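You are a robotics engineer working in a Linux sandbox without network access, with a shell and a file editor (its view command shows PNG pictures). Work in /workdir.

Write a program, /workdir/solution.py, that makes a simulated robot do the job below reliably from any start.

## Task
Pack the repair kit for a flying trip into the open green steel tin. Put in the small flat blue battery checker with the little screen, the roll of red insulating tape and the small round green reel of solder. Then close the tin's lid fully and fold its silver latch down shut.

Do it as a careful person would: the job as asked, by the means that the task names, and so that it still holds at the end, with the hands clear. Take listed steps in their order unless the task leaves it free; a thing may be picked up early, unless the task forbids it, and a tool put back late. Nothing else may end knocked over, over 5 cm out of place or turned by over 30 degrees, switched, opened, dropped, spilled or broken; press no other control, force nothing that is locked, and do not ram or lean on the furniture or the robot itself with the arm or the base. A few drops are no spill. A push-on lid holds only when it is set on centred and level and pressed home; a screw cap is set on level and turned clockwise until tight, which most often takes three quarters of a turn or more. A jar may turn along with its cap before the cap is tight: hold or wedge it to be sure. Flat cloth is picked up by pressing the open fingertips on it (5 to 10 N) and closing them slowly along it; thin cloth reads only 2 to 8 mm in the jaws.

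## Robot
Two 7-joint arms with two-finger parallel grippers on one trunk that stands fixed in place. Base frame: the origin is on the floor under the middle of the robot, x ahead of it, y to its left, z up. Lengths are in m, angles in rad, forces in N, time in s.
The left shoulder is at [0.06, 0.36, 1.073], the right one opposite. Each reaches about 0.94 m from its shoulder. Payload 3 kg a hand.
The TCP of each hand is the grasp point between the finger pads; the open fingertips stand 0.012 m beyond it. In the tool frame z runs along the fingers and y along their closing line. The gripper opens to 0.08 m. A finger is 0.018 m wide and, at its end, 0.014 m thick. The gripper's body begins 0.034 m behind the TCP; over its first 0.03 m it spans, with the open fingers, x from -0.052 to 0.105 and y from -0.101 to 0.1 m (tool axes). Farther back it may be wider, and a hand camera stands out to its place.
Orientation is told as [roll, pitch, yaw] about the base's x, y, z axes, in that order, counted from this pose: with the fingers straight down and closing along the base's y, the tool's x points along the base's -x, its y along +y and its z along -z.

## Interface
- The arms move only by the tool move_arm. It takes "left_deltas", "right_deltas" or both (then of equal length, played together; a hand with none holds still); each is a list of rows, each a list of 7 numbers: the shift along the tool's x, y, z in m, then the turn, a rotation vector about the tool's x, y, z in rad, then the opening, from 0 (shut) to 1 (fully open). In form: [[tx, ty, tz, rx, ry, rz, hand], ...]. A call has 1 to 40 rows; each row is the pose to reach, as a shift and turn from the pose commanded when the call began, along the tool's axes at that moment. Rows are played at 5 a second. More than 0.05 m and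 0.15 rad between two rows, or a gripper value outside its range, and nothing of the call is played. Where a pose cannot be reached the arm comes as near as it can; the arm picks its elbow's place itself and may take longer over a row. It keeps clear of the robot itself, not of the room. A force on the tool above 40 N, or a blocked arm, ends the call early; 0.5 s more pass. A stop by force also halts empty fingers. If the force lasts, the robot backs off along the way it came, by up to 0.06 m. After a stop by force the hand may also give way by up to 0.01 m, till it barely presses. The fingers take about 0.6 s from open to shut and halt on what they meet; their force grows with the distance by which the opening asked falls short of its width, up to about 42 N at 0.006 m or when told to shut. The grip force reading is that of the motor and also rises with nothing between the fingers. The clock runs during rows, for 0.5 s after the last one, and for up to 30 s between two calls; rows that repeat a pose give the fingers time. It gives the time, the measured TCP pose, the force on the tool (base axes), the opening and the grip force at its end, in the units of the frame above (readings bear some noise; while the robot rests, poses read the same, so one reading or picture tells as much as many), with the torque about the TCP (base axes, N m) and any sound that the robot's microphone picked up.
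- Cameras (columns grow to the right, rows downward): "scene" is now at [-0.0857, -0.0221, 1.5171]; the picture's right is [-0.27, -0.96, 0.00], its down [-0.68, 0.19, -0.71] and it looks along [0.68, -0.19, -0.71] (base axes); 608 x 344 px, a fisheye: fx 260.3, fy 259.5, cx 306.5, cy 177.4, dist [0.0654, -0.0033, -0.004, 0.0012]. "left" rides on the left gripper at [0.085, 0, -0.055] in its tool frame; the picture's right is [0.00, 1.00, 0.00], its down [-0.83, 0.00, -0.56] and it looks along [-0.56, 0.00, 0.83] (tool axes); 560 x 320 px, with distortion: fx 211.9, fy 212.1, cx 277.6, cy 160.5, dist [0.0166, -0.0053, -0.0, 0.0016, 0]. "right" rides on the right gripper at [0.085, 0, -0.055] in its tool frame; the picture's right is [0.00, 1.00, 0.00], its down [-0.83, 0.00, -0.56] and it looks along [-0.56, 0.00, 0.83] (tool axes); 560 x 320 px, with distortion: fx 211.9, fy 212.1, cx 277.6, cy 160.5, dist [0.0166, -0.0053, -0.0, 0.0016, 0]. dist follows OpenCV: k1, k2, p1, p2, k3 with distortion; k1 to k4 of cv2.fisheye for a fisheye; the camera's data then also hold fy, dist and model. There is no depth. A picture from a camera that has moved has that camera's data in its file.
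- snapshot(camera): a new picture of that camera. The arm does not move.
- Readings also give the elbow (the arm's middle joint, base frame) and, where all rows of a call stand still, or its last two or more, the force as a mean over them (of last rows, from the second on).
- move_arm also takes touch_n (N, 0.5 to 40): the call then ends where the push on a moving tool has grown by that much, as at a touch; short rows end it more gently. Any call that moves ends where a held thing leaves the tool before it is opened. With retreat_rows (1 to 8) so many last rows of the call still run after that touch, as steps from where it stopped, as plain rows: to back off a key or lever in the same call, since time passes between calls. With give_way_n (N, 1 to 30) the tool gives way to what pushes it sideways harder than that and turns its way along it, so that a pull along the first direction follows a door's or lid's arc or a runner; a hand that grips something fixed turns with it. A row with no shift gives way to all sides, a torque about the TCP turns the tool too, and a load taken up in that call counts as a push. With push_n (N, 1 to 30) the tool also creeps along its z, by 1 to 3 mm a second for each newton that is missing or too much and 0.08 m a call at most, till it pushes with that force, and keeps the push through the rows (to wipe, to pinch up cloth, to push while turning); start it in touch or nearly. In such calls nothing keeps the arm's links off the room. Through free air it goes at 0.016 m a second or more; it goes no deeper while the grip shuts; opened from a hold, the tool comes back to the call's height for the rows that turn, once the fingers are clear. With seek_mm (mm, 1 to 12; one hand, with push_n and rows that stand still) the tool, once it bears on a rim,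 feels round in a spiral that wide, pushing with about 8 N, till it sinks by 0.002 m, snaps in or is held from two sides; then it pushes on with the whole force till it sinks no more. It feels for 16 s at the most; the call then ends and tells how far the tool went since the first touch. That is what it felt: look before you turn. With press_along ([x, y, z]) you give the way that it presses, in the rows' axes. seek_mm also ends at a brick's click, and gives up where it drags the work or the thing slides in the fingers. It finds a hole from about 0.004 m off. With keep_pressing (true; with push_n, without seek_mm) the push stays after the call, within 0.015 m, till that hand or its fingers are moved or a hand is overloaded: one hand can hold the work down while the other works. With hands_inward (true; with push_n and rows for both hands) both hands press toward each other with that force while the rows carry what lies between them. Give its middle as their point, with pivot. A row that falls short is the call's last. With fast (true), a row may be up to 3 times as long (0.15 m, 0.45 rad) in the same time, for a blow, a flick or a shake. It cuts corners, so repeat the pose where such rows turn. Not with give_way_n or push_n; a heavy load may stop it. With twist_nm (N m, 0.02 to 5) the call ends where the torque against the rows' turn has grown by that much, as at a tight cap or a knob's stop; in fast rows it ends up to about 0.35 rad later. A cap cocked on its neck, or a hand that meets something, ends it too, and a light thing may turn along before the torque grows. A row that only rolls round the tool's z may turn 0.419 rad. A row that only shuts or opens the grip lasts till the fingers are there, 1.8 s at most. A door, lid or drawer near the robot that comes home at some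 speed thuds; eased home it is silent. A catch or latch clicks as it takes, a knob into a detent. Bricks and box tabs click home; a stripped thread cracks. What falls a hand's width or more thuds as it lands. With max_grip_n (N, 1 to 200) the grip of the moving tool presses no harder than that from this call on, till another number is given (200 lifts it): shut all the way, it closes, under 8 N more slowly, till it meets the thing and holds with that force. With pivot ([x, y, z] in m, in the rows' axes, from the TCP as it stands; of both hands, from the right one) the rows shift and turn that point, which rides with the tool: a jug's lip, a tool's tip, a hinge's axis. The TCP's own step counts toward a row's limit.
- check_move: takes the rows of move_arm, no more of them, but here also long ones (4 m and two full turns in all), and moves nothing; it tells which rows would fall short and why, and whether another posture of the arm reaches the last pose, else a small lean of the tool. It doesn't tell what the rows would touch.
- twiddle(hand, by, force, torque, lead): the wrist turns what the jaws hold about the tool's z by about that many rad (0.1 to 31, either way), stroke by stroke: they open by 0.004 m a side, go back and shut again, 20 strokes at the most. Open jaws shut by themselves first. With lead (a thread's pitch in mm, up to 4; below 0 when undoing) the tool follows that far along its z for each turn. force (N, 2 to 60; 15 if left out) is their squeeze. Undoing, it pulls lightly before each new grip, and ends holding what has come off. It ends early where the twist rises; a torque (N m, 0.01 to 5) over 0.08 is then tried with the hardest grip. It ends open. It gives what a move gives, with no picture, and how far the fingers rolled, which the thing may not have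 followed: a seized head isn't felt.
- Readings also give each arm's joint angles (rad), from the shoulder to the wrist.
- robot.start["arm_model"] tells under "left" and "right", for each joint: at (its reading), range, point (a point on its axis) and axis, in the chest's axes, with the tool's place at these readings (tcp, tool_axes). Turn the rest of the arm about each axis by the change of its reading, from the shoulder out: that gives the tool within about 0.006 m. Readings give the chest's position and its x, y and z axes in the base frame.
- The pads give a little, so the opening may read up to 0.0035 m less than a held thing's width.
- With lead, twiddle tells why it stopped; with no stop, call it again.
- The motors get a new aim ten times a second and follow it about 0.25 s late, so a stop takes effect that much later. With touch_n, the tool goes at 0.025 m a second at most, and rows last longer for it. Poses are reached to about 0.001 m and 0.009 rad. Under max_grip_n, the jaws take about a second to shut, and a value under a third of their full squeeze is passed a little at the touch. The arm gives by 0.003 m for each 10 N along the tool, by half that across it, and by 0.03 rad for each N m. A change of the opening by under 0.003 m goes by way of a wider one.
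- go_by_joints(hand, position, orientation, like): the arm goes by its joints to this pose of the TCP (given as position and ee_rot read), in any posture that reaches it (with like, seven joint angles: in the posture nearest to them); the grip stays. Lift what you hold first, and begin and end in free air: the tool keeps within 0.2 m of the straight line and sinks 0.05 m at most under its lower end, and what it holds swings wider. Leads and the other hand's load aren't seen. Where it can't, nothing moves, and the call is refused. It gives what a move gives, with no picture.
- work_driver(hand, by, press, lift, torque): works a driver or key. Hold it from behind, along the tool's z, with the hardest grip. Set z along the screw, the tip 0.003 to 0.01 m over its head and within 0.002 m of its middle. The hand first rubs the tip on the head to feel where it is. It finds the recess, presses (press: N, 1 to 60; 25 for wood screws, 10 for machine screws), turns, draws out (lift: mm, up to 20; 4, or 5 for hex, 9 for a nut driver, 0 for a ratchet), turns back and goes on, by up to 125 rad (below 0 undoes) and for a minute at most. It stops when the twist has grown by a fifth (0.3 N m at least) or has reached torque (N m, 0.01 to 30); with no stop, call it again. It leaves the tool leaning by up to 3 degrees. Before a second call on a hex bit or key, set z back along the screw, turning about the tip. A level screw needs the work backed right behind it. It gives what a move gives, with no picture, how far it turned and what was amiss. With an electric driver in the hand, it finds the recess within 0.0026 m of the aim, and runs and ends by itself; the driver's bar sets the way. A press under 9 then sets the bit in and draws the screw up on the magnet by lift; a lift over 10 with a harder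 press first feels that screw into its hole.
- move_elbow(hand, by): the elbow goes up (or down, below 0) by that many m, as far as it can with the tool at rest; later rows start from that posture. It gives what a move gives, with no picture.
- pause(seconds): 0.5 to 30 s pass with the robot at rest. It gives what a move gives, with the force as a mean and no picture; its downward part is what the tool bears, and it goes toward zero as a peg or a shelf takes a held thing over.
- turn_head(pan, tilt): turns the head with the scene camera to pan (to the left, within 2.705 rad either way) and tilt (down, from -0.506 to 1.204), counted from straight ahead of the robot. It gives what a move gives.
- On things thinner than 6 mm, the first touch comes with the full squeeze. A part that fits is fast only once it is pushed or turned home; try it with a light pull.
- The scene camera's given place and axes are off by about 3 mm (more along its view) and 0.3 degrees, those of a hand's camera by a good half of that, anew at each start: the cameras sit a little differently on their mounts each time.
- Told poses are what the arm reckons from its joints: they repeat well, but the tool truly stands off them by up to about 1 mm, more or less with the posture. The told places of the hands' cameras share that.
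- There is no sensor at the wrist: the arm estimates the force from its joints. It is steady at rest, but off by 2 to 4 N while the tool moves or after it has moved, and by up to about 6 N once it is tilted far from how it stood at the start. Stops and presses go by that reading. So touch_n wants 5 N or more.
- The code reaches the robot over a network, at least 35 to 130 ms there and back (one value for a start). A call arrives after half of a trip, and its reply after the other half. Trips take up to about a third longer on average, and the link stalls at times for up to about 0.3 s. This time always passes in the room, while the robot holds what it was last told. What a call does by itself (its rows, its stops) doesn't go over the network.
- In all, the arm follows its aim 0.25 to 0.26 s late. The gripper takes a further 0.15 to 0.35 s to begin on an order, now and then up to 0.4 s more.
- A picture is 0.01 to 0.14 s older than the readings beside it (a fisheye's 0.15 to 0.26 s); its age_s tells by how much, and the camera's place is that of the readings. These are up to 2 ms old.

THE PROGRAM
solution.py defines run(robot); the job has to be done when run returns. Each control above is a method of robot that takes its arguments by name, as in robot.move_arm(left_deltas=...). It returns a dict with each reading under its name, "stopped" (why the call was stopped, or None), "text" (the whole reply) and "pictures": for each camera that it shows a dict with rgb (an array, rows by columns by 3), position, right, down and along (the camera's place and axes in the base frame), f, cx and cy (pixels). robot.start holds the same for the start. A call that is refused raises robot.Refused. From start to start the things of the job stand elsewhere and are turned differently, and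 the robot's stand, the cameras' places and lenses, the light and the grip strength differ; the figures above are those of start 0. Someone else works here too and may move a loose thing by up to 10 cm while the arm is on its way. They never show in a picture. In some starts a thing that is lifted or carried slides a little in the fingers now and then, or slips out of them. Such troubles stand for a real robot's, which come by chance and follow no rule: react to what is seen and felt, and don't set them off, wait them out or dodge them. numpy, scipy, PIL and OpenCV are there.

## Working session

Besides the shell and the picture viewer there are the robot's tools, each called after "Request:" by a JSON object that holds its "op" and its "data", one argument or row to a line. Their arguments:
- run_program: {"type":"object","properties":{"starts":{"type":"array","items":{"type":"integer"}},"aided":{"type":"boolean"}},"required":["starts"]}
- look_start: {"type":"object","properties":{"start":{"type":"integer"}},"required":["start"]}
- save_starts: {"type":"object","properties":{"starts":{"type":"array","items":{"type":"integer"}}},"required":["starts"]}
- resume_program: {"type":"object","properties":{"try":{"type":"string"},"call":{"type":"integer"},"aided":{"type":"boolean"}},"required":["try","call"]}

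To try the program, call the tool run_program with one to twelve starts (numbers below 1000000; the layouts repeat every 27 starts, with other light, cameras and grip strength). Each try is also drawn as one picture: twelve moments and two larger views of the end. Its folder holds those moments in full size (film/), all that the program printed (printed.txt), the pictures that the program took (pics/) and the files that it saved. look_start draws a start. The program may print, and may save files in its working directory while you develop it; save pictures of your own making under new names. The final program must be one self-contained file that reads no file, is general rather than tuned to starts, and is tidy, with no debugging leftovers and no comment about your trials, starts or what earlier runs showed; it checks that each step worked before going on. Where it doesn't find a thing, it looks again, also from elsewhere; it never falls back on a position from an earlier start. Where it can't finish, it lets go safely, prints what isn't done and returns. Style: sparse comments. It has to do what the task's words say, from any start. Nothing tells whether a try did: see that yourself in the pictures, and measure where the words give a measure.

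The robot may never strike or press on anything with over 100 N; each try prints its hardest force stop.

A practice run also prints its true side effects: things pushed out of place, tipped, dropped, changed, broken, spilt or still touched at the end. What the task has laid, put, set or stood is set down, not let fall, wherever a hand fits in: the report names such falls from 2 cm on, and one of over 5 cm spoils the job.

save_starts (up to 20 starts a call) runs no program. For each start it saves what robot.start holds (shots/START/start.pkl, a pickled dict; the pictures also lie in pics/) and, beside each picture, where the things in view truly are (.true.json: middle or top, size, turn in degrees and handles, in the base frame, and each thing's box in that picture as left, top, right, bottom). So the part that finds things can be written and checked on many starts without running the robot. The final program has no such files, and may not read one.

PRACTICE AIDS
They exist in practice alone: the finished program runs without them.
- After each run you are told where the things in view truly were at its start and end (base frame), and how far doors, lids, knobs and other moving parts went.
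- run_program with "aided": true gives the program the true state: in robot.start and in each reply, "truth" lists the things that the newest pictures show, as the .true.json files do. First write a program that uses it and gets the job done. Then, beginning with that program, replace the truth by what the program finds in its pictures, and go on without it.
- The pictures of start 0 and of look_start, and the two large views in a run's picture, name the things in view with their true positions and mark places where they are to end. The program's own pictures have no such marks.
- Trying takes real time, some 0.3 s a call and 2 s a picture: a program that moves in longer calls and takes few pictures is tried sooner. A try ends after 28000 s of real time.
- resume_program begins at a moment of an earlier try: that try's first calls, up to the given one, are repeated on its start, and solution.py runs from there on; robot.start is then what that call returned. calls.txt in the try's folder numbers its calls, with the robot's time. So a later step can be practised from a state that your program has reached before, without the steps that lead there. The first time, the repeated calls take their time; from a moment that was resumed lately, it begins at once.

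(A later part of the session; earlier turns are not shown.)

```bash
cd /workdir && cat src/c_plan.py
```

```text
# ---------------------------------------------------------------- planning

TIGHT = 0.0035
TRUNK = np.array([(-0.12, 0, z, 0.1) for z in (1.0, 1.2, 1.4, 1.55)])
CAMERA_AT, CAMERA_AIM = np.array([0.085, 0, -0.055]), unit([-0.45, 0, 0.89])
GRASP_HEIGHT = {"checker": 0.018, "tape": 0.016, "reel": 0.02}
APPROACH, DEEPEST, HIGHEST_FALL = 0.1, 0.052, 0.044
JOINT_WEIGHTS = np.array([1, 1.5, 1, 1.2, 0.6, 0.6, 0.3])


def opening_for(name):
    return min(0.08, SIZES[name][0] + 0.022)


def thing_spheres(name, place):
    """Centres of spheres of 0.01 m radius round the outline of a thing that lies at place (x, y, z, yaw)."""
    width, length, height = SIZES[name]
    if name == "checker":
        flat = grid((0.01 - width / 2, width / 2 - 0.01), np.linspace(0.01 - length / 2, length / 2 - 0.01, 5))
    else:
        flat = (width / 2 - 0.01) * turn(2, np.arange(8) * np.pi / 4)[:, :2, 0]
    return place[:3] + np.c_[flat, np.full(len(flat), 0.01)] @ turn(2, place[3]).T


class Space:
    """What one arm has to keep clear of: the bench, the tin, loose things and the rest of the robot."""

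    def __init__(self, arm, tin, things, others, shunned=()):
        self.arm, self.tin, self.things, self.shunned = arm, tin, things, shunned
        centres, radii = others
        self.others = np.vstack([np.c_[centres, radii][radii > 0.02], TRUNK])

    def _gap(self, centres, radii, tin, with_latch):
        index = np.arange(len(radii))
        finger, link = index < 2 * len(FINGER_SPHERES), index >= 2 * len(FINGER_SPHERES) + len(HAND_SPHERES)
        tin = tin or self.tin
        # The camera's stalk may come down onto the rim.
        gap = tin.distance(centres, with_latch) + np.select([radii < 0.006, link], [TIGHT, -0.007], 0)
        gap = np.minimum(gap, centres[..., 2] - tin.origin[2] - np.select([finger, link], [-0.003, 0.07], 0.012))
        for name, place in self.things.items():
            half = np.array(SIZES[name]) / 2
            gap = np.minimum(gap, box_distance((centres - place[:3]) @ turn(2, place[3]), half * EZ, half))
        return (gap - radii).min(-1)

    def tool_gap(self, poses, width, tin=None, with_latch=True):
        return self._gap(*tool_spheres(poses[..., :3], axes_of(poses), width), tin, with_latch)

    def gap(self, q, width, tin=None, with_latch=True, load=None):
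        centres, radii = self.arm.spheres(q, width)
        big = radii > 0.02
        own, other = centres[..., big, :], self.others[:, :3]
        squares = (own ** 2).sum(-1)[..., None] + (other ** 2).sum(-1) - 2 * own @ other.T
        robot = (np.sqrt(np.maximum(squares, 0)) - self.others[:, 3]).min(-1) - radii[big]
        gap = np.minimum(self._gap(centres, radii, tin, with_latch), robot.min(-1) - 0.02)
        if load is not None:
            p, R = self.arm.pose(q)
            gap = np.minimum(gap, self.tin.distance(p[..., None, :] + load @ transposed(R)).min(-1) - 0.01)
        return gap

    def postures(self, poses, width, need, tin=None, with_latch=True):
        """Clear postures for the poses: joint angles, pose index and awkwardness."""
        usable = np.flatnonzero(self.tool_gap(poses, width, tin, with_latch) > need)
        q, index = self.arm.postures(poses[usable])
        # One posture for each pose and band of elbow places is enough.
        side = np.sign(q[:, 4]) * np.round(self.arm.swivel(q) / rad(15))
        awkward = self.awkwardness(q)
        order = np.argsort(awkward)
        keep = order[np.unique((index * 64 + side)[order], return_index=True)[1]]
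        gap = self.gap(q[keep], width, tin, with_latch)
        keep = keep[gap > need]
        return q[keep], usable[index[keep]], awkward[keep]

    def awkwardness(self, q):
        cost = 0.5 * self.arm.swivel(q) ** 2 + 2 * np.maximum(0.35 - self.arm.slack(q), 0) + 0.1 * np.abs(q[..., 2])
        for failed in self.shunned:
            (p, R), (at, axes) = self.arm.pose(q), self.arm.pose(failed)
            cost = cost + 1.5 * ramp((R * axes).sum((-1, -2)), 2.6, 3) * (np.linalg.norm(p - at, axis=-1) < 0.16)
        return cost

    def sees(self, eyes, target, radius=0.025):
        rim = target + radius * np.array([EX, -EX, EY, -EY])
        return ~self.tin.hides(eyes[:, None], rim).any(-1)

    def passable(self, q, keys, width, need, load=None):
        keys = np.c_[np.array(keys)[:, :5], np.unwrap(np.array(keys)[:, 5])]
        path, ok = self.arm.follow(q[None], between(keys, [4] * (len(keys) - 1))[None], 0.02)
        return bool(ok[0] and (self.gap(path[0, 1:], width, load=load) > need).all())

    def route(self, start, goal, width, load=None, bench=None):
        """The cost and the postures of a way through free air, over the bench where that can be; or None."""
        arm, floor, rng = self.arm, self.tin.origin[2], np.random.default_rng(0)
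        ends, roomy = np.array([start, goal]), 0.035 if load is None else 0.022
        end_gaps, end_places = np.minimum(self.gap(ends, width, load=load), roomy), arm.pose(ends)[0]
        reach, lowest = np.hypot(*end_places[:, :2].T).max() + 0.06, min(end_places[:, 2].min(), floor + 0.16) - 0.01

        def clear(q, spare=0.0):
            away = np.abs(q[:, None] - ends).max(-1)
            need = np.minimum((end_gaps - 0.003 + 0.03 * away).min(-1), roomy) + spare
            p, R = arm.pose(q)
            tame = (np.hypot(p[:, 0], p[:, 1]) < reach) & (p[:, 2] > lowest) & (R[:, 2, 2] < -0.35)
            return tame & (self.gap(q, width, load=load) > need)

        def joined(a, b):
            return clear(np.linspace(a, b, int(np.abs(b - a).max() / 0.03) + 3)[1:-1]).all()

        def cost(a, b):
            p = arm.pose(np.linspace(a, b, 5))[0]
            dear = 1 + 2 * np.maximum(p[..., 2] - floor - 0.2, 0) + (6 * bench.off_bench(p) if bench else 0)
            length = np.linalg.norm(np.diff(p, axis=0), axis=-1).sum(0)
            return 0.08 + length * dear.mean(0) + 0.1 * np.linalg.norm((b - a) * JOINT_WEIGHTS, axis=-1)

        if joined(start, goal) and not (bench and bench.off_bench(arm.pose(np.linspace(*ends, 5))[0]).any()):
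            return cost(start, goal), [goal]
        share = np.clip(rng.uniform(-0.3, 1.3, (700, 1)), 0, 1)
        q = start + share * (goal - start) + rng.normal(size=(700, 7)) * rng.uniform(0, 0.35, (700, 1))
        poses = pose_of(*arm.pose(q))
        poses[:, :3] = end_places[0] + share * (end_places[1] - end_places[0]) + rng.uniform(0, 0.28, (700, 1)) * EZ
        poses[:, :2] += rng.normal(size=(700, 2)) * rng.uniform(0, 0.15, (700, 1))
        poses[:, 3:5] *= rng.uniform(0.3, 1, (700, 1))
        q = arm.follow(q, poses[:, None])[0][:, 0]
        q = q[arm.slack(q) > 0.08]
        nodes = np.vstack([ends, q[clear(q, 0.003)][:300]])
        apart = np.linalg.norm((nodes[:, None] - nodes) * JOINT_WEIGHTS, axis=-1)
        near = (apart.argsort(1).argsort(1) < 12) | (rng.uniform(size=apart.shape) < 0.01)
        near[:2] = True
        i, j = np.nonzero(np.triu(near | near.T, 1))
        fine = clear((nodes[i] + nodes[j]) / 2)
        graph = np.zeros(apart.shape)
        graph[i[fine], j[fine]] = cost(nodes[i[fine]], nodes[j[fine]])
        proven = set()
        for _ in range(150):
            total, before = dijkstra(graph, directed=False, indices=1, return_predecessors=True)
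            if not np.isfinite(total[0]):
                break
            chain = [0]
            while chain[-1] != 1:
                chain.append(before[chain[-1]])
            for edge in {tuple(sorted(pair)) for pair in zip(chain, chain[1:])} - proven:
                if not joined(*nodes[list(edge)]):
                    graph[edge] = 0
                    break
                proven.add(edge)
            else:
                return total[0], list(nodes[chain[1:]])
        return None


class Plan:
    def __init__(self, **fields):
        self.__dict__.update(fields)


def in_batches(cost, size=150, most=2400):
    """Indices of the cheapest options first; later batches also sample the dearer ones."""
    order = np.argsort(cost)
    order = spread(order[np.isfinite(cost[order])], size, most - size)
    return (order[i:i + size] for i in range(0, len(order), size))


def grasp_poses(name, place):
    """Poses that take a thing between the pads, and their costs."""
    pitches = rad([-20, -10, 0, 10, 20, 30, 38])
    if name == "checker":
        side, skew, shift, pitch = grid((-1, 1), rad([-12, 0, 12]), (-0.03, -0.022, -0.008, 0, 0.012, 0.025), pitches).T
        yaw = place[3] + side * np.pi / 2 + skew
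        cost = 4 * np.abs(skew) + 25 * np.abs(shift)
    else:
        yaw, shift, pitch = grid(rad(np.arange(0, 360, 15)), [0], pitches).T
        cost = skew = 0 * shift
    at = place[:3] - shift[:, None] * turn(2, yaw - skew)[:, :, 0] + GRASP_HEIGHT[name] * EZ
    return np.c_[at, 0 * yaw, pitch, yaw], cost + 1.2 * np.abs(pitch)


def tin_target(tin, name, pile):
    """Poses that let a thing go deep in the tin; the hand fits only with its camera outside the front wall."""
    rest = pile[2] - tin.origin[2] + GRASP_HEIGHT[name]
    heights = max(rest + 0.003, DEEPEST) + np.array([0, 0.004, 0.008, 0.012, 0.016, 0.021, 0.027])
    options = grid(rad([-8, -4, 0, 4, 8]), rad(np.arange(-24, 10, 3)), (0.04, 0.046, 0.052, 0.058), heights, (0, 1))
    roll, pitch, wall, z, slant = options[options[:, 1] < 1 - 1.1 * options[:, 4]].T
    poses = np.c_[0 * z, 0 * z, z, roll, pitch, np.full(len(z), np.pi / 2 + tin.yaw)]
    R, depth = tin.axes.T @ axes_of(poses), TIN_H - z
    x = R[:, 0, 2] * (0.034 + np.maximum(depth, 0.034)) / 2
    y = -TIN_Y + (wall - depth * R[:, 2, 0]) / -R[:, 1, 0]
    poses[:, :3] = tin.world(np.c_[x, y, z])
    ways_out = np.c_[0 * z, slant * np.tan(pitch), 1 + 0 * z] @ tin.axes.T
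    cost = np.abs(pitch) + 4 * np.abs(roll) + (5 if pile[2] - tin.origin[2] < 0.01 else 30) * np.abs(y - tin.local(pile)[1])
    return Plan(poses=poses, ways_out=ways_out, cost=cost, rest=pile[2], rim=tin.origin[2] + TIN_H, tilt_cost=0.7)


def bench_target(bench, name, place):
    """Poses that set a thing down at a place on the bench."""
    poses, cost = grasp_poses(name, place)
    keep = (np.linalg.norm(poses[:, :2] - place[:2], axis=-1) < 0.001) & (np.abs(poses[:, 4]) < rad(35))
    if name == "checker":
        keep &= np.abs(np.cos(poses[:, 5] - place[3])) < 0.01
    poses = shifted(poses[keep], 0.002 * EZ)
    cost = cost[keep] + bench.crowding(poses, opening_for(name))
    return Plan(poses=poses, ways_out=np.tile(EZ, (len(poses), 1)), cost=cost, rest=place[2], rim=place[2] + TIN_H,
                tilt_cost=30.0)


def risen(poses, ways, z):
    return shifted(poses, ways * (z - poses[:, 2])[:, None])


def spread(order, head, tail):
    """The first few of a ranking and a thinning sample of the rest."""
    if len(order) <= head + tail:
        return order
    return order[np.unique(np.r_[np.arange(head), np.geomspace(head, len(order) - 1, tail).astype(int)])]


def plan_entries(space, name, target):
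    """The target's poses that this arm can go down to, each with a posture."""
    arm, width = space.arm, opening_for(name)
    above = risen(target.poses, target.ways_out, target.rim + 0.045)
    reachable = np.unique(arm.postures(above, 0.15)[1])
    q, index, awkward = space.postures(target.poses[reachable], width, TIGHT)
    index = reachable[index]
    cost = target.cost[index] + awkward
    keep = spread(np.argsort(cost + 80 * target.poses[index, 2]), 300, 500)
    path, ok = arm.follow(q[keep], between(np.stack([target.poses, above], 1)[index[keep]], [4]))
    keep = spread(keep[ok & (space.gap(path, width) > TIGHT).all(-1)], 30, 120)
    return Plan(q=q[keep], poses=target.poses[index[keep]], ways_out=target.ways_out[index[keep]], cost=cost[keep],
                rest=target.rest, rim=target.rim, tilt_cost=target.tilt_cost)


def plan_grasps(space, bench, name, place):
    """The grasps that this arm can take while its camera sees the thing, with the postures that hover before them."""
    width = opening_for(name)
    poses, cost = grasp_poses(name, place)
    hovers = backed(poses, APPROACH)
    fine = space.tool_gap(hovers, width) > 0.008
    fine &= space.sees(hovers[:, :3] + axes_of(hovers) @ CAMERA_AT, place[:3] + 0.02 * EZ)
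    poses, cost = poses[fine], cost[fine] + bench.crowding(poses[fine], width)
    q, index, awkward = space.postures(poses, width, TIGHT + 0.002)
    keep = spread(np.argsort(cost[index] + awkward), 150, 350)
    poses, cost = poses[index[keep]], cost[index[keep]] + awkward[keep]
    path, ok = space.arm.follow(q[keep], between(np.stack([poses, backed(poses, APPROACH)], 1), [3]))
    ok &= (space.gap(path, width) > [TIGHT, TIGHT, TIGHT, 0.008]).all(-1)
    return poses[ok], path[ok, -1], cost[ok]


def plan_carry(space, bench, name, place, entries):
    """The cheapest way for this arm to take a thing to one of the entries, or None."""
    arm, tin, width = space.arm, space.tin, opening_for(name)
    grasps, hovers, grasp_cost = plan_grasps(space, bench, name, place) if len(entries.q) else ([], [], [])
    if not len(grasps):
        return None
    # The closing jaws turn the thing square to them.
    load = np.array([thing_spheres(name, np.r_[place[:3], yaw + np.pi / 2]) for yaw in grasps[:, 5]])
    load = (load - grasps[:, None, :3]) @ axes_of(grasps)
    load[..., 1] -= load[..., 1].mean(-1, keepdims=True)
    r, g = grid(np.arange(len(entries.q)), np.arange(len(grasps))).astype(int).T
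    held = entries.poses[r, None, :3] + load[g] @ transposed(axes_of(entries.poses))[r]
    drop, fall = held[..., 2].min(-1) - 0.01 - entries.rest, held[..., 2].mean(-1) - 0.01 - entries.rest
    cost = entries.cost[r] + grasp_cost[g] + entries.tilt_cost * np.abs(grasps[g, 4] - entries.poses[r, 4])
    cost += 30 * fall + 1.2 * ramp(fall, 0.02, 0.026) + 150 * np.maximum(fall - 0.031, 0) + 25 * drop
    fine = np.flatnonzero((drop > 0) & (fall < HIGHEST_FALL))
    room = tin.distance(held[fine]).min(-1) - 0.01
    cost[fine] += 100 * np.maximum(0.014 - room, 0)
    fine = fine[room > TIGHT]
    rank = cost[fine] + 0.4 * np.linalg.norm((hovers[g[fine]] - entries.q[r[fine]]) * JOINT_WEIGHTS, axis=-1)
    fine = spread(fine[np.argsort(rank)], 100, 300)
    r, g, drop, fall, cost = (v[fine] for v in (r, g, drop, fall, cost))

    goals = entries.poses[r]
    above = risen(goals, entries.ways_out[r], entries.rim + goals[:, 2] - drop - entries.rest + 0.03)
    path, ok = arm.follow(entries.q[r], between(np.stack([goals, above], 1), [5]))
    ok &= (space.gap(path, width, load=load[g, None]) > np.r_[[TIGHT] * 5, 0.007]).all(-1)
    best, tried = None, []
    for k in np.flatnonzero(ok):
        ends = np.array([hovers[g[k]], path[k, -1]])
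        if any(np.abs((ends - other) * JOINT_WEIGHTS).max() < 0.3 for other in tried):
            continue
        tried.append(ends)
        way = space.route(*ends, width, load[g[k]], bench)
        if way:
            best = cheapest([best, Plan(side=arm.side, cost=cost[k] + 1.5 * way[0], start=ends[0], grasp=grasps[g[k]],
                                        load=load[g[k]], way=way[1], above=above[k], goal=goals[k], fall=fall[k],
                                        drop=drop[k], spot=None)])
        if len(tried) >= (3 if best else 8):
            break
    return best


def cheapest(plans):
    return min(filter(None, plans), key=lambda plan: plan.cost, default=None)


def reach_cost(space, poses, width):
    """For each pose, how awkward it is to reach; without end where it cannot be done."""
    _, index, awkward = space.postures(poses.reshape(-1, 6), width, TIGHT)
    cost = np.full(poses.size // 6, np.inf)
    np.minimum.at(cost, index, awkward)
    return cost.reshape(poses.shape[:-1])


def plan_relay(spaces, bench, name, place, entries, limit):
    """A carry to a bare spot from which the thing goes into the tin for less than the limit, or None."""
    tin, things, width = spaces[0].tin, spaces[0].things, opening_for(name)
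    spots = tin.origin + grid(*[np.arange(-0.45, 0.46, 0.025)] * 2, [0])
    room = np.minimum(bench.free(spots, things), tin.distance(spots + 0.02 * EZ) - 0.01)
    spots, room = spots[room > 0.052], room[room > 0.052]
    poses = np.zeros((len(spots), 24, 6))
    poses[..., :3], poses[..., 4:] = spots[:, None] + 0.02 * EZ, grid(rad([-20, 0, 20]), np.arange(8) * np.pi / 4)
    reach = [np.sort(reach_cost(space, poses, width) + np.abs(poses[..., 4]))[:, :2].mean(-1) for space in spaces]
    firsts = [i for i, space in enumerate(spaces) if len(plan_grasps(space, bench, name, place)[0])]
    seconds = [j for j in (0, 1) if len(entries[j].q)]
    remote = 2 * np.linalg.norm(spots - tin.world([0, -0.15, 0]), axis=-1) + 10 * np.maximum(0.08 - room, 0)
    turns = (0, 1, -1, 2) if name == "checker" else (0,)
    options = [(reach[i][k] + reach[j][k] + entries[j].cost.min() + remote[k] + 0.15 * abs(n), i, j, k, n)
               for i in firsts for j in seconds for k in range(len(spots)) for n in turns]
    tried, best = [], None
    for cost, i, j, k, n in sorted(options):
        if not np.isfinite(cost) or len(tried) > (3 if best else 12):
            break
        if any((i, j, n) == other and np.linalg.norm(spots[k] - at) < 0.045 for other, at in tried):
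            continue
        tried.append(((i, j, n), spots[k]))
        spot = np.r_[spots[k], tin.yaw + n * np.pi / 4]
        onward = plan_carry(spaces[j], bench, name, spot, entries[j])
        if onward and onward.cost < limit:
            plan = plan_carry(spaces[i], bench, name, place, plan_entries(spaces[i], name, bench_target(bench, name, spot)))
            if plan:
                plan.spot, plan.cost = spot, onward.cost + 0.5 * plan.cost
                best = cheapest([best, plan])
    return best


def plan_stroke(space, bench, point, width, shifts, shift_cost):
    """A way to bring the fingertips down to a point and on by one of the shifts, or None."""
    angles = grid((0,) if width else rad([-12, 0, 12]), rad([-20, -10, 0, 15, 30]), rad(np.arange(0, 360, 15)))
    poses = np.c_[np.tile(point, (len(angles), 1)), angles]
    poses = shifted(backed(poses, 0.012), 0.009 * np.abs(np.sin(angles[:, 1:2])) * EZ)
    q, index, awkward = space.postures(poses, width, TIGHT + 0.002)
    a, b = grid(np.arange(len(q)), np.arange(len(shifts))).astype(int).T
    cost = (awkward + np.abs(poses[index, 3:5]) @ [3, 1.5] + bench.crowding(poses[index], width))[a] + shift_cost[b]
    for batch in in_batches(cost):
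        first = poses[index[a[batch]]]
        last = shifted(first, shifts[b[batch]])
        keys = np.stack([backed(first, 0.08), first, last, backed(last, 0.08)], 1)
        back, ok_back = space.arm.follow(q[a[batch]], between(keys[:, 1::-1], [3]))
        path, ok = space.arm.follow(q[a[batch]], between(keys[:, 1:], [4, 3]))
        ok &= ok_back & (space.gap(np.concatenate([back, path], 1), width) > TIGHT).all(-1)
        if ok.any():
            k = ok.argmax()
            return Plan(side=space.arm.side, cost=cost[batch[k]], keys=keys[k], start=back[k, -1], width=width)
    return None


def plan_drag(space, bench, name, place):
    """A stroke that draws a thing out of a tight place with the fingertips pressed on its top, or None."""
    tin = space.tin
    length, heading = grid((0.05, 0.08, 0.11), rad(np.arange(0, 360, 20))).T
    shifts = length[:, None] * turn(2, heading)[:, :, 0]
    track = place[:3] + shifts[:, None] * np.linspace(0, 1, 6)[:, None]
    room = np.minimum(bench.free(track, space.things), tin.distance(track + 0.01 * EZ))
    open_air = np.minimum(tin.distance(track[:, -1] + 0.05 * EZ), tin.distance(track[:, -1] + 0.25 * EZ))
    cost = 20 * np.maximum(0.15 - open_air, 0) + 30 * np.maximum(0.085 - room[:, -1], 0) + 3 * length
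    cost[room[:, 1:].min(-1) < min(room[0, 0] - 0.002, 0.045)] = np.inf
    top = place[:3] + turn(2, place[3]) @ ([0, -0.006, 0.02] if name == "checker" else [0, 0, SIZES[name][2]])
    return plan_stroke(space, bench, top, 0.036 * (name == "tape"), shifts, cost)


def plan_topple(space, bench, place, height):
    """A stroke that tips a thing which stands on edge over onto its face, or None."""
    plans = []
    for way in turn(2, place[3] + np.array([0, np.pi]))[:, :, 0]:
        lands = place[:3] + (0.015 + 0.6 * height) * way
        room = min(bench.free(lands, space.things), space.tin.distance(lands + 0.02 * EZ))
        cost = 40 * max(0.09 - room, 0) + 20 * bench.off_bench(lands)
        point = place[:3] - 0.042 * way + 0.7 * height * EZ
        plans.append(plan_stroke(space, bench, point, 0.0, way[None] * (0.03 + 0.4 * height), np.array([cost])))
    return cheapest(plans)


def plan_view(space, target, distances, q_now, steepness=1.0, avoid=()):
    """Postures, best first, from which the hand's camera sees a point."""
    pitch, yaw, far = grid(rad([-35, -20, -5, 10, 25]), rad(np.arange(0, 360, 20)), distances).T
    poses = np.c_[np.zeros((len(yaw), 4)), pitch, yaw]
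    R = axes_of(poses)
    eyes = target - far[:, None] * (R @ CAMERA_AIM)
    poses[:, :3] = eyes - R @ CAMERA_AT
    slant = np.arccos(-(R @ CAMERA_AIM)[:, 2])
    cost = steepness * slant + 3 * (far - min(distances))
    for eye in avoid:
        cost += 12 * np.maximum(0.2 - np.linalg.norm(eyes - eye, axis=-1), 0)
    fine = space.sees(eyes, target) & (poses[:, 2] > space.tin.origin[2] + 0.16)
    q, index, awkward = space.postures(poses[fine], 0.08, 0.03)
    cost = cost[fine][index] + awkward + 0.12 * np.abs(q - q_now).sum(-1)
    order = np.argsort(cost)
    return q[order], cost[order]


LATCH_GRIP = np.array([0, -0.033, 0.008])
LID_STEPS = np.linspace(0, 1, 11)


def lid_poses(tin, flip, roll, pitch_open, pitch_shut, steps=LID_STEPS):
    """Poses that pinch the latch by its edges while the lid swings shut; the latch swivels between the pads."""
    places = np.array([tin.hinged(tin.lid * (1 - s), tin.latch).on_latch(LATCH_GRIP) for s in steps])
    poses = np.zeros((len(flip), len(steps), 6))
    poses[..., :3] = places
    lean = pitch_open[:, None] + (pitch_shut - pitch_open)[:, None] * steps
    poses[..., 3] = roll[:, None]
    poses[..., 4] = lean * flip[:, None]
    poses[..., 5] = tin.yaw + flip[:, None] * np.pi / 2
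    return poses


def plan_lid(space):
    arm, tin = space.arm, space.tin
    options = grid((1, -1), rad([-14, -7, 0, 7, 14]), rad(np.arange(-60, 61, 15)), rad([-60, -45, -30, -15, 0, 15]))
    poses = lid_poses(tin, *options.T)
    shut = tin.hinged(0, tin.latch)
    fine = space.tool_gap(poses[:, -1], 0.056, shut, False) > 0.005
    options, poses = options[fine], poses[fine]
    q, index, awkward = space.postures(poses[:, 0], 0.07, 0.005, with_latch=False)
    _, roll, first, last = options[index].T
    # Turning the hand along with the lid lessens the slip between the pads.
    cost = awkward + 6 * np.abs(roll) + 0.4 * (last - first) + 0.6 * np.abs(last + 0.3) + 0.4 * np.abs(first)
    for batch in in_batches(cost):
        swing = poses[index[batch]]
        leave = shifted(swing[:, -1:], 0.04 * EZ)
        path, ok = arm.follow(q[batch], np.concatenate([swing, leave], 1))
        back, ok_back = arm.follow(q[batch], np.stack([backed(swing[:, 0], d) for d in (0.03, 0.06)], 1))
        ok &= ok_back
        batch, path, back = batch[ok], path[ok], back[ok]
        ok = (space.gap(back, 0.07, with_latch=False) > [0.005, 0.012]).all(-1)
        for t, s in enumerate(np.r_[LID_STEPS, 1]):
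            ok &= space.gap(path[:, t], 0.056, tin.hinged(tin.lid * (1 - s), tin.latch), False) > 0.005
        if ok.any():
            batch, path, back = batch[ok], path[ok], back[ok]
            total = cost[batch] + space.awkwardness(path).max(-1)
            k = total.argmin()
            return Plan(side=arm.side, cost=total[k], start=back[k, -1], grip=options[index[batch[k]]][:, None])
    return None


LATCH_FACE = -TIN_Y - 0.009
FOLD_STEPS = (3, 2, 2, 2)


def fold_poses(tin, roll, pitch, yaw, low):
    """Poses that take the shut fingertips down onto the latch and then press it against the front wall."""
    poses = np.zeros((len(yaw), 5, 6))
    poses[..., 3:] = np.c_[roll, pitch, yaw][:, None]
    tips = grid((-0.009, 0.009), (-0.012, 0.012), (0.012,)) @ transposed(axes_of(poses[:, 0]))
    lead = np.c_[tips[..., 0].mean(-1), tips[..., 1].max(-1), tips[..., 2].min(-1)]
    track = np.array([(0, -0.021, 0.08), (0, -0.021, 0.03), (0, -0.017, 0.005), (0, -0.01, 0), (0, 0, 0)])
    poses[..., :3] = tin.world(track + (np.c_[0 * low, 0 * low + LATCH_FACE, low] - lead)[:, None])
    poses[..., 5] += tin.yaw
    return poses


def plan_fold(space):
    arm, tin = space.arm, space.tin
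    yaws = rad([-130, -110, -90, -70, -50, 50, 70, 90, 110, 130])
    options = grid(rad([-20, -10, 0, 10, 20]), rad(np.arange(-40, 41, 10)), yaws, (0.097, 0.102, 0.107))
    keys = fold_poses(tin, *options.T)
    q, index, awkward = space.postures(keys[:, -1], 0.0, TIGHT, with_latch=False)
    lean = axes_of(keys[index, 0])[:, :, 2] @ tin.axes
    roll, _, yaw, low = options[index].T
    cost = awkward + 2 * np.abs(lean[:, 1] - 0.25) + 1.5 * np.abs(roll) + np.abs(np.cos(yaw)) + 60 * (low - 0.097)
    for batch in in_batches(cost):
        path, ok = arm.follow(q[batch], between(keys[index[batch], ::-1], FOLD_STEPS[::-1]))
        batch, path = batch[ok], path[ok]
        ok = (space.gap(path, 0.0, with_latch=False) > TIGHT).all(-1) & (space.gap(path[:, -1], 0.0) > 0.008)
        if ok.any():
            batch, path = batch[ok], path[ok]
            total = cost[batch] + space.awkwardness(path).max(-1)
            k = total.argmin()
            return Plan(side=arm.side, cost=total[k], start=path[k, -1], grip=options[index[batch[k]]][:, None])
    return None
```

```bash
cd /workdir && cat src/f_job.py
```

```text
# ---------------------------------------------------------------- the job

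TIN_MATCH, THING_MATCH = 0.7, 0.5
ATTEMPTS = 10


def other(side):
    return HANDS[side == "left"]


def rest_posture(arm):
    q, _ = arm.postures(np.array([[0.33, -0.44 * arm.inward, 1.4, 0, 0, 0]]), 0.02)
    return q[(arm.swivel(q) + np.abs(q[:, 2])).argmin()]


def carried(pose, old, new):
    """A pose that was planned for something at the place old (x, y, z, yaw), now that it is at the place new."""
    turned = wrap(new[3] - old[3])
    return np.r_[new[:3] + turn(2, turned) @ (pose[:3] - old[:3]), pose[3:5], pose[5] + turned]


def apart(old, new):
    return np.linalg.norm(new[:2] - old[:2]) + 0.05 * abs(wrap(new[3] - old[3]))


class Job:
    def __init__(self, robot):
        self.body = Body(robot)
        self.rests = {side: rest_posture(arm) for side, arm in self.body.arms.items()}
        self.tin = self.bench = None
        self.first_views, self.first_places = [], {}
        self.things, self.upright = {}, {}
        self.lifted, self.packed, self.relayed, self.dragged, self.blocked = [], [], [], [], []
        self.shunned = {side: [] for side in HANDS}
        self.pile = np.array([0, -0.014, TIN_FLOOR])
        self.held = self.way_out = None
        self.latched = False

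    # Getting about

    def space(self, side, without=None):
        arms, things = self.body.arms, {name: place for name, place in self.things.items() if name != without}
        resting = arms[other(side)].spheres(self.rests[other(side)], 0.08)
        return Space(arms[side], self.tin, things, resting, self.shunned[side])

    def travel(self, side, goal, load=None):
        space, width = self.space(side), self.body.width(side)
        for _ in range(3):
            way = space.route(self.body.joints(side), goal, width, load, None if load is None else self.bench)
            if way:
                return self.body.travel(side, way[1])
            keys = [self.body.aims[side], shifted(self.body.aims[side], 0.06 * EZ)]
            if not space.passable(self.body.joints(side), keys, width, 0.0, load):
                break
            self.body.go(side, keys[1:], touch_n=10)
        raise Trouble(f"the {side} arm has no free way")

    def park(self, side):
        if np.abs(self.body.joints(side) - self.rests[side]).max() > 0.2:
            self.travel(side, self.rests[side])

    def reach(self, side, posture, opening=0.08):
        self.park(other(side))
        self.body.grip(side, opening)
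        self.travel(side, posture)

    def back_out(self):
        if self.way_out:
            (side, poses), self.way_out = self.way_out, None
            self.body.go(side, poses)

    # Looking

    def views(self, *cameras):
        held = np.zeros((0, 3))
        if self.held:
            pose = self.body.pose(self.held[1].side)
            held = pose[:3] + self.held[1].load @ axes_of(pose).T
        return [self.body.view(camera, held=held) for camera in cameras]

    def view_of(self, point, distances, avoid=()):
        """A hand camera's view of a point, from elsewhere than the places to avoid."""
        options = [(*plan_view(self.space(side), point, distances, self.body.joints(side), avoid=avoid), side)
                   for side in HANDS]
        options = [(costs[0], side, postures[0]) for postures, costs, side in options if len(costs)]
        if not options:
            return []
        _, side, posture = min(options)
        self.reach(side, posture)
        return self.views(side)

    def survey(self):
        """Find the tin and the things, and map the bench."""
        body = self.body
        views = [body.view(camera, picture) for camera, picture in body.robot.start["pictures"].items()]
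        place, match = find_tin(views, BENCH_HEIGHT)
        for side in HANDS:
            body.travel(side, [self.rests[side]])
        ahead = np.array([0.7, 0, BENCH_HEIGHT])
        views += self.views(*HANDS)
        for aside in (0, 0.9, -0.9):
            body.face(place[:3] if match > TIN_MATCH else ahead, aside)
            views += self.views("scene")
            place, match = fit_tin(views, place, level=True) if match > TIN_MATCH else find_tin(views, BENCH_HEIGHT)
            if match > TIN_MATCH:
                break
        else:
            raise Trouble("the tin was not found")
        if abs(place[2] - BENCH_HEIGHT) < 0.008:
            place, _ = fit_tin(views, np.r_[place[:2], BENCH_HEIGHT, place[3:]])
        self.tin = Tin(*place)
        for name in SIZES:
            self.notice(name, views)
        self.first_views = views
        self.map_bench()

    def map_bench(self):
        """Map the bench from the first views, leaving out each thing where it was first found."""
        if self.bench is None or self.things.keys() - self.first_places.keys():
            self.first_places = {**self.things, **self.first_places}
            self.bench = Bench(self.first_views, self.tin, self.first_places)
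            self.body.bench_top = self.bench.room > 0.012

    def check_tin(self, views):
        """Bring the tin's place up to date; returns how far it was from the one last known."""
        before = self.tin.place()
        place, match = fit_tin(views, before)
        if match < TIN_MATCH:
            found = [find_tin(views, before[2], lid) for lid in (LID_OPEN, 0.0)]
            place, match = max(found, key=lambda pair: pair[1])
        if match < TIN_MATCH:
            raise Trouble("the tin is not to be seen where it was")
        self.tin = Tin(*place)
        return apart(before, place)

    def notice(self, name, views, expected=False):
        """Whether the views show the thing on the bench; where it is expected, a fair match confirms it."""
        last, z = self.things.get(name), self.tin.origin[2]
        region = self.tin.beside(plane(z))
        fits = []
        if last is not None:
            place, match = fit_thing(views, name, np.r_[last[:2], z, last[3]], self.tin)
            fits.append((place, match * (2.5 if expected and apart(last, place) < 0.008 else 1)))
        if expected:
            region &= np.linalg.norm(MAP - last[:2], axis=-1) < 0.16
        fits.append(find_thing(views, name, z, self.tin, region))
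        place, match = max(fits, key=lambda pair: pair[1])
        if match > THING_MATCH:
            self.things[name] = place
            self.upright.pop(name, None)
        return match > THING_MATCH

    def notice_upright(self, name, views):
        """Whether the views show the thing standing on edge where the bench was bare."""
        region = (self.bench.clutter > CELL) & (self.bench.inside > 0) & IN_REACH
        for view in views:
            found = find_upright(view, name, self.tin, region)
            if found and self.tin.beside(found[0][:3]):
                self.things[name], self.upright[name] = found
                return True
        return False

    def lies_in_tin(self, name, views):
        """Whether the views show a thing that has been lifted in the tin; if so, it counts as packed."""
        top = self.pile[2] + LOOKS[name][0][0][:, 2].max()
        for view in views:
            share, middle = seen_in_tin(view, name, self.tin, top)
            if name in self.lifted and 0.1 < share < 1.5:
                self.things.pop(name, None)
                self.packed.append(name)
                if (np.abs(self.tin.local(middle)[:2] - self.pile[:2]) < (0.04, 0.07)).all():
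                    self.pile = np.r_[self.pile[:2], top]
                return True
        return False

    def search(self, name):
        """Look for a thing on the bench and in the tin, from one place after another."""
        for side in HANDS:
            self.park(side)
        views = self.views(*CAMERAS)
        self.check_tin(views)
        if self.notice(name, views):
            return
        points = list(self.tin.world([(0, 0, 0.03), (0, 0.17, 0), (0, -0.15, 0), (0.24, 0, 0), (-0.24, 0, 0)]))
        points += [self.tin.origin + 0.4 * EY, self.tin.origin - 0.4 * EY]
        if self.notice_upright(name, views) or name in self.things:
            last, _ = self.things.pop(name)[:3], self.upright.pop(name, None)
            points.insert(0 if self.tin.beside(last) else 1, last)
        for point, eyes in 2 * [(point, []) for point in points]:
            views = self.view_of(point, (0.28, 0.34, 0.4), eyes)
            eyes += [view.eye for view in views]
            if self.notice(name, views) or self.lies_in_tin(name, views) or self.notice_upright(name, views):
                return
        raise Stuck(f"the {name} was not found")

    # Packing

    def choose(self, name):
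        self.map_bench()
        place, spaces = self.things[name], [self.space(side, name) for side in HANDS]
        target = tin_target(self.tin, name, self.tin.world(self.pile))
        entries = [plan_entries(space, name, target) for space in spaces]
        lowest = np.concatenate([ways.poses[:, 2] for ways in entries] + [[np.inf]]).min()
        if lowest - target.rest > HIGHEST_FALL + (0.04 if name == "checker" else GRASP_HEIGHT[name]):
            raise Stuck(f"neither hand gets the {name} deep enough into the tin")
        plan = cheapest(plan_carry(space, self.bench, name, place, ways) for space, ways in zip(spaces, entries))
        if plan and (plan.fall < 0.036 or name in self.relayed):
            return plan
        return plan_relay(spaces, self.bench, name, place, entries, plan.cost - 1 if plan else np.inf) or plan

    def holds(self, side, name):
        return self.body.openings[side] == 0 and -0.005 < self.body.width(side) - SIZES[name][0] < 0.003

    def take(self, name, plan):
        """Pick a thing up; False where it lies elsewhere than the plan has it."""
        body, side, opening, planned = self.body, plan.side, opening_for(name), self.things[name]
        self.reach(side, plan.start, opening)
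        hover = backed(plan.grasp, APPROACH)
        for height in (0.05, 0.0):
            views = self.views(side)
            if not (self.notice(name, views, expected=True) or self.notice_upright(name, views)):
                raise Trouble(f"the {name} is not to be seen where it was")
            grasp = carried(plan.grasp, planned, self.things[name])
            keys = [body.aims[side], backed(grasp, height + 0.03), backed(grasp, height)]
            moved = apart(planned, self.things[name]) > 0.015 or name in self.upright
            if moved or not self.space(side, name).passable(body.joints(side), keys + [grasp], opening, 0.0):
                self.back_out()
                return False
            self.way_out = side, [keys[1], hover]
            if body.move(side, keys[1:], step=0.005, touch_n=8):
                if height or body.pose(side)[2] > grasp[2] + 0.007:
                    self.blocked.append(self.things[name])
                    raise Trouble(f"the fingers met something on the way to the {name}")
                body.go(side, [shifted(body.pose(side), 0.004 * EZ)])
        plan.grasp = body.aims[side]
        body.grip(side, 0.0)
        if not self.holds(side, name):
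            body.grip(side, opening)
            raise Trouble(f"the {name} was not gripped squarely")
        self.held = name, plan, self.things.pop(name)
        self.lifted.append(name)
        self.back_out()
        return True

    def let_go(self):
        name, plan, _ = self.held
        self.body.grip(plan.side, opening_for(name))
        self.held = None
        self.back_out()

    def set_down(self, pose, above, place):
        """Lower the held thing till it stands on the bench, and let it go."""
        name, plan, _ = self.held
        self.way_out = plan.side, [above]
        if not self.body.move(plan.side, [above, pose + 0.2 * (above - pose)], step=0.005, touch_n=8):
            self.body.move(plan.side, [shifted(pose, -0.008 * EZ)], step=0.002, touch_n=7)
        self.things[name] = place
        self.let_go()

    def put_in(self, name, plan):
        body, side, opening, planned = self.body, plan.side, opening_for(name), self.tin.place()
        for aside in (0, 0.008, -0.005):
            self.check_tin(self.views(side, "scene"))
            above, goal = (carried(pose, planned, self.tin.place()) for pose in (plan.above, plan.goal))
            down = (goal - above) / (above[2] - goal[2])
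            way_in = shifted([above, goal - 0.035 * down], aside * self.tin.axes[:, 1])
            # Going on as deep as the hand fits keeps the fall short even where the pile has slid.
            ends = [goal + down * share * (goal[2] - self.tin.origin[2] - DEEPEST) for share in (1, 0.5, 0)]
            ends = [end for end in ends if self.space(side).passable(
                body.joints(side), [*way_in, goal - 0.02 * down, end], opening, -0.001, plan.load)]
            if not ends:
                continue
            body.go(side, way_in[:1], touch_n=8)
            self.way_out = side, [way_in[0]]
            if not body.move(side, [way_in[1], goal - 0.02 * down], step=0.005, touch_n=8):
                self.way_out = side, [goal - 0.02 * down, above]
                body.move(side, ends[:1], step=0.002, touch_n=7)
            if not self.holds(side, name):
                raise Trouble(f"the {name} slipped out over the tin")
            if plan.fall + body.pose(side)[2] - goal[2] < np.clip(plan.fall + 0.012, 0.03, 0.048):
                self.pile[:2] = self.tin.local(goal[:3] + axes_of(goal) @ plan.load.mean(0))[:2]
                self.let_go()
                return self.peek(name, side)
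            self.back_out()
        raise Trouble(f"the {name} did not go deep enough into the tin")

    def peek(self, name, side):
        body, here = self.body, self.body.aims[side]
        for shift in ((0, 0.035, 0.04), (0, 0.02, 0.03), (0, 0, 0.04)):
            pose = shifted(here, self.tin.axes @ shift)
            if self.space(side).passable(body.joints(side), [here, pose], body.width(side), 0.008):
                body.go(side, [pose])
                break
        if not self.lies_in_tin(name, self.views(side)):
            raise Trouble(f"the {name} does not show in the tin")

    def carry(self, name, plan):
        if not self.take(name, plan):
            return
        self.body.travel(plan.side, plan.way)
        if plan.spot is None:
            self.put_in(name, plan)
        else:
            self.set_down(plan.goal, plan.above, plan.spot)
            self.relayed.append(name)

    def aim_stroke(self, name, plan, notice):
        """Hover before a stroke and look; its poses, or None where the thing is elsewhere."""
        planned = self.things[name]
        self.reach(plan.side, plan.start, plan.width)
        if not notice(name, self.views(plan.side)):
            raise Trouble(f"the {name} is not to be seen where it was")
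        place = self.things[name].copy()
        place[3] = planned[3] + wrap(2 * (place[3] - planned[3])) / 2
        if apart(planned, place) > 0.02:
            return None
        keys = [carried(pose, planned, place) for pose in plan.keys]
        self.way_out = plan.side, keys[:1]
        self.body.go(plan.side, [backed(keys[1], 0.05), backed(keys[1], 0.012)], step=0.005, touch_n=8)
        return keys

    def drag(self, name, plan):
        body, side, keys = self.body, plan.side, self.aim_stroke(name, plan, self.notice)
        if keys:
            _, first, last, leave = keys
            self.dragged.append(name)
            if not body.move(side, [backed(first, -0.008)], step=0.0015, touch_n=6):
                raise Trouble(f"the fingertips missed the {name}")
            body.move(side, [shifted(body.aims[side], last[:3] - first[:3])], step=0.005, push_n=7)
            self.way_out = side, [backed(body.aims[side], 0.03), leave]
            self.things[name] = self.things[name] + np.r_[last[:2] - first[:2], 0, 0]
            self.back_out()

    def topple(self, name):
        place, height = self.things[name], self.upright[name]
        plan = cheapest(plan_topple(self.space(side, name), self.bench, place, height) for side in HANDS)
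        if not plan:
            raise Stuck(f"the {name} stands on edge where it cannot be laid flat")
        keys = self.aim_stroke(name, plan, self.notice_upright)
        if keys:
            self.body.move(plan.side, keys[1:3], step=0.005, touch_n=8)
            self.way_out = plan.side, keys[3:]
            self.back_out()
            self.search(name)

    def cramped(self, name, plan):
        """Whether the fingers have no room beside the thing, by the map or by what they felt."""
        felt = any(apart(place, self.things[name]) < 0.012 for place in self.blocked)
        return felt or self.bench.crowding(plan.grasp, opening_for(name)) > 4

    def pack(self, name):
        """One move towards having the thing in the tin; returns whether it is there."""
        if name not in self.things and name not in self.packed:
            self.search(name)
        if name in self.upright:
            self.topple(name)
        elif name not in self.packed:
            plan, stroke = self.choose(name), None
            if (not plan or self.cramped(name, plan)) and self.dragged.count(name) < 3:
                stroke = cheapest(plan_drag(self.space(side, name), self.bench, name, self.things[name]) for side in HANDS)
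            if stroke:
                self.drag(name, stroke)
            elif plan:
                self.carry(name, plan)
            else:
                raise Stuck(f"no way was found to take the {name} into the tin")
        return name in self.packed

    # Closing

    def shut_lid(self):
        if self.tin.lid == 0:
            return True
        plan = cheapest(plan_lid(self.space(side)) for side in HANDS)
        if not plan:
            raise Stuck("the lid is out of reach")
        body, side = self.body, plan.side
        self.reach(side, plan.start, 0.07)
        if self.check_tin(self.views(side, "scene")) > 0.015 or self.tin.lid == 0:
            return False
        swing = lid_poses(self.tin, *plan.grip, np.r_[np.linspace(0, 0.9, 22), np.linspace(0.93, 1.02, 17)])[0]
        self.way_out = side, [backed(swing[0], 0.06)]
        body.go(side, [backed(swing[0], 0.05), swing[0]], step=0.005, touch_n=8)
        body.grip(side, 0.0, max_grip_n=10)
        try:
            if abs(body.width(side) - LATCH_WIDTH) > 0.004:
                raise Trouble("the latch was missed")
            stopped = body.move(side, swing[1:])
            self.way_out = side, [shifted(body.aims[side], 0.04 * EZ)]
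        finally:
            body.grip(side, 0.056, max_grip_n=200)
        self.tin = self.tin.hinged(0.0, LATCH_OPEN)
        self.back_out()
        self.check_lid(self.views(side, "scene"))
        if self.tin.lid > 0:
            raise Trouble(f"the lid is still open ({stopped})")
        return True

    def check_lid(self, views):
        standing = lid_standing(views, self.tin)
        if standing is not None:
            self.tin = self.tin.hinged(LID_OPEN if standing > 0.5 else 0.0, LATCH_OPEN)

    def fold_latch(self):
        plan = cheapest(plan_fold(self.space(side)) for side in HANDS)
        if not plan:
            raise Stuck("the latch is out of reach")
        body, side, clicks = self.body, plan.side, self.body.clicks
        self.reach(side, plan.start, 0.0)
        if self.check_tin(self.views(side, "scene")) > 0.015:
            return False
        keys = fold_poses(self.tin, *plan.grip)[0]
        self.way_out = side, keys[:1]
        body.go(side, keys[:2])
        body.go(side, keys[2:4], step=0.004, touch_n=12)
        self.way_out = side, keys[2::-1]
        for push in np.arange(0.0025, 0.018, 0.0025):
            if body.clicks > clicks or body.move(side, [shifted(keys[3], push * self.tin.axes[:, 1])], touch_n=12):
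                break
        self.latched = body.clicks > clicks
        self.back_out()
        if not self.latched:
            raise Trouble("the latch did not click")
        return True

    # The whole

    def recover(self):
        """Back out, and set down whatever is still held."""
        if self.held and not self.holds(self.held[1].side, self.held[0]):
            name, plan, place = self.held
            self.things[name] = np.r_[self.body.pose(plan.side)[:2], place[2:]]
            self.let_go()
        self.back_out()
        if self.held:
            _, plan, place = self.held
            self.travel(plan.side, plan.start, plan.load)
            self.set_down(plan.grasp, backed(plan.grasp, APPROACH), place)

    def persist(self, step, *arguments):
        """Repeat a step till it has worked; after trouble, make safe and look anew."""
        troubled, self.shunned = False, {side: [] for side in HANDS}
        for _ in range(ATTEMPTS):
            try:
                if troubled:
                    self.recover()
                    self.look_anew(*arguments)
                troubled = False
                if step(*arguments):
                    return True
            except Stuck as reason:
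                print(f"Stuck: {reason}.")
                return False
            except Trouble as trouble:
                print(f"Trouble: {trouble}.")
                troubled = True
                for side in HANDS:
                    self.shunned[side].append(self.body.joints(side))
        return False

    def look_anew(self, name=None):
        if name:
            return self.search(name)
        for side in HANDS:
            self.park(side)
        views = self.views(*CAMERAS)
        self.check_lid(views)
        self.check_tin(views)

    def work(self):
        self.survey()
        for name in 2 * list(SIZES):
            if name not in self.packed:
                self.persist(self.pack, name)
                self.recover()
        if len(self.packed) == len(SIZES) and self.persist(self.shut_lid):
            self.persist(self.fold_latch)

    def finish(self):
        self.recover()
        for side in HANDS if self.tin else ():
            self.park(side)

    def undone(self):
        left = [f"the {name} is not in the tin" for name in SIZES if name not in self.packed]
        if self.tin is None or self.tin.lid > 0:
            left.append("the lid is not shut")
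        if not self.latched:
            left.append("the latch is not folded shut")
        return left


def run(robot):
    job = Job(robot)
    for stage in (job.work, job.finish):
        try:
            stage()
        except Trouble as trouble:
            print(f"Gave up: {trouble}.")
    print("Not done: " + "; ".join(job.undone()) + "." if job.undone() else "The kit is packed and the tin is latched.")
```

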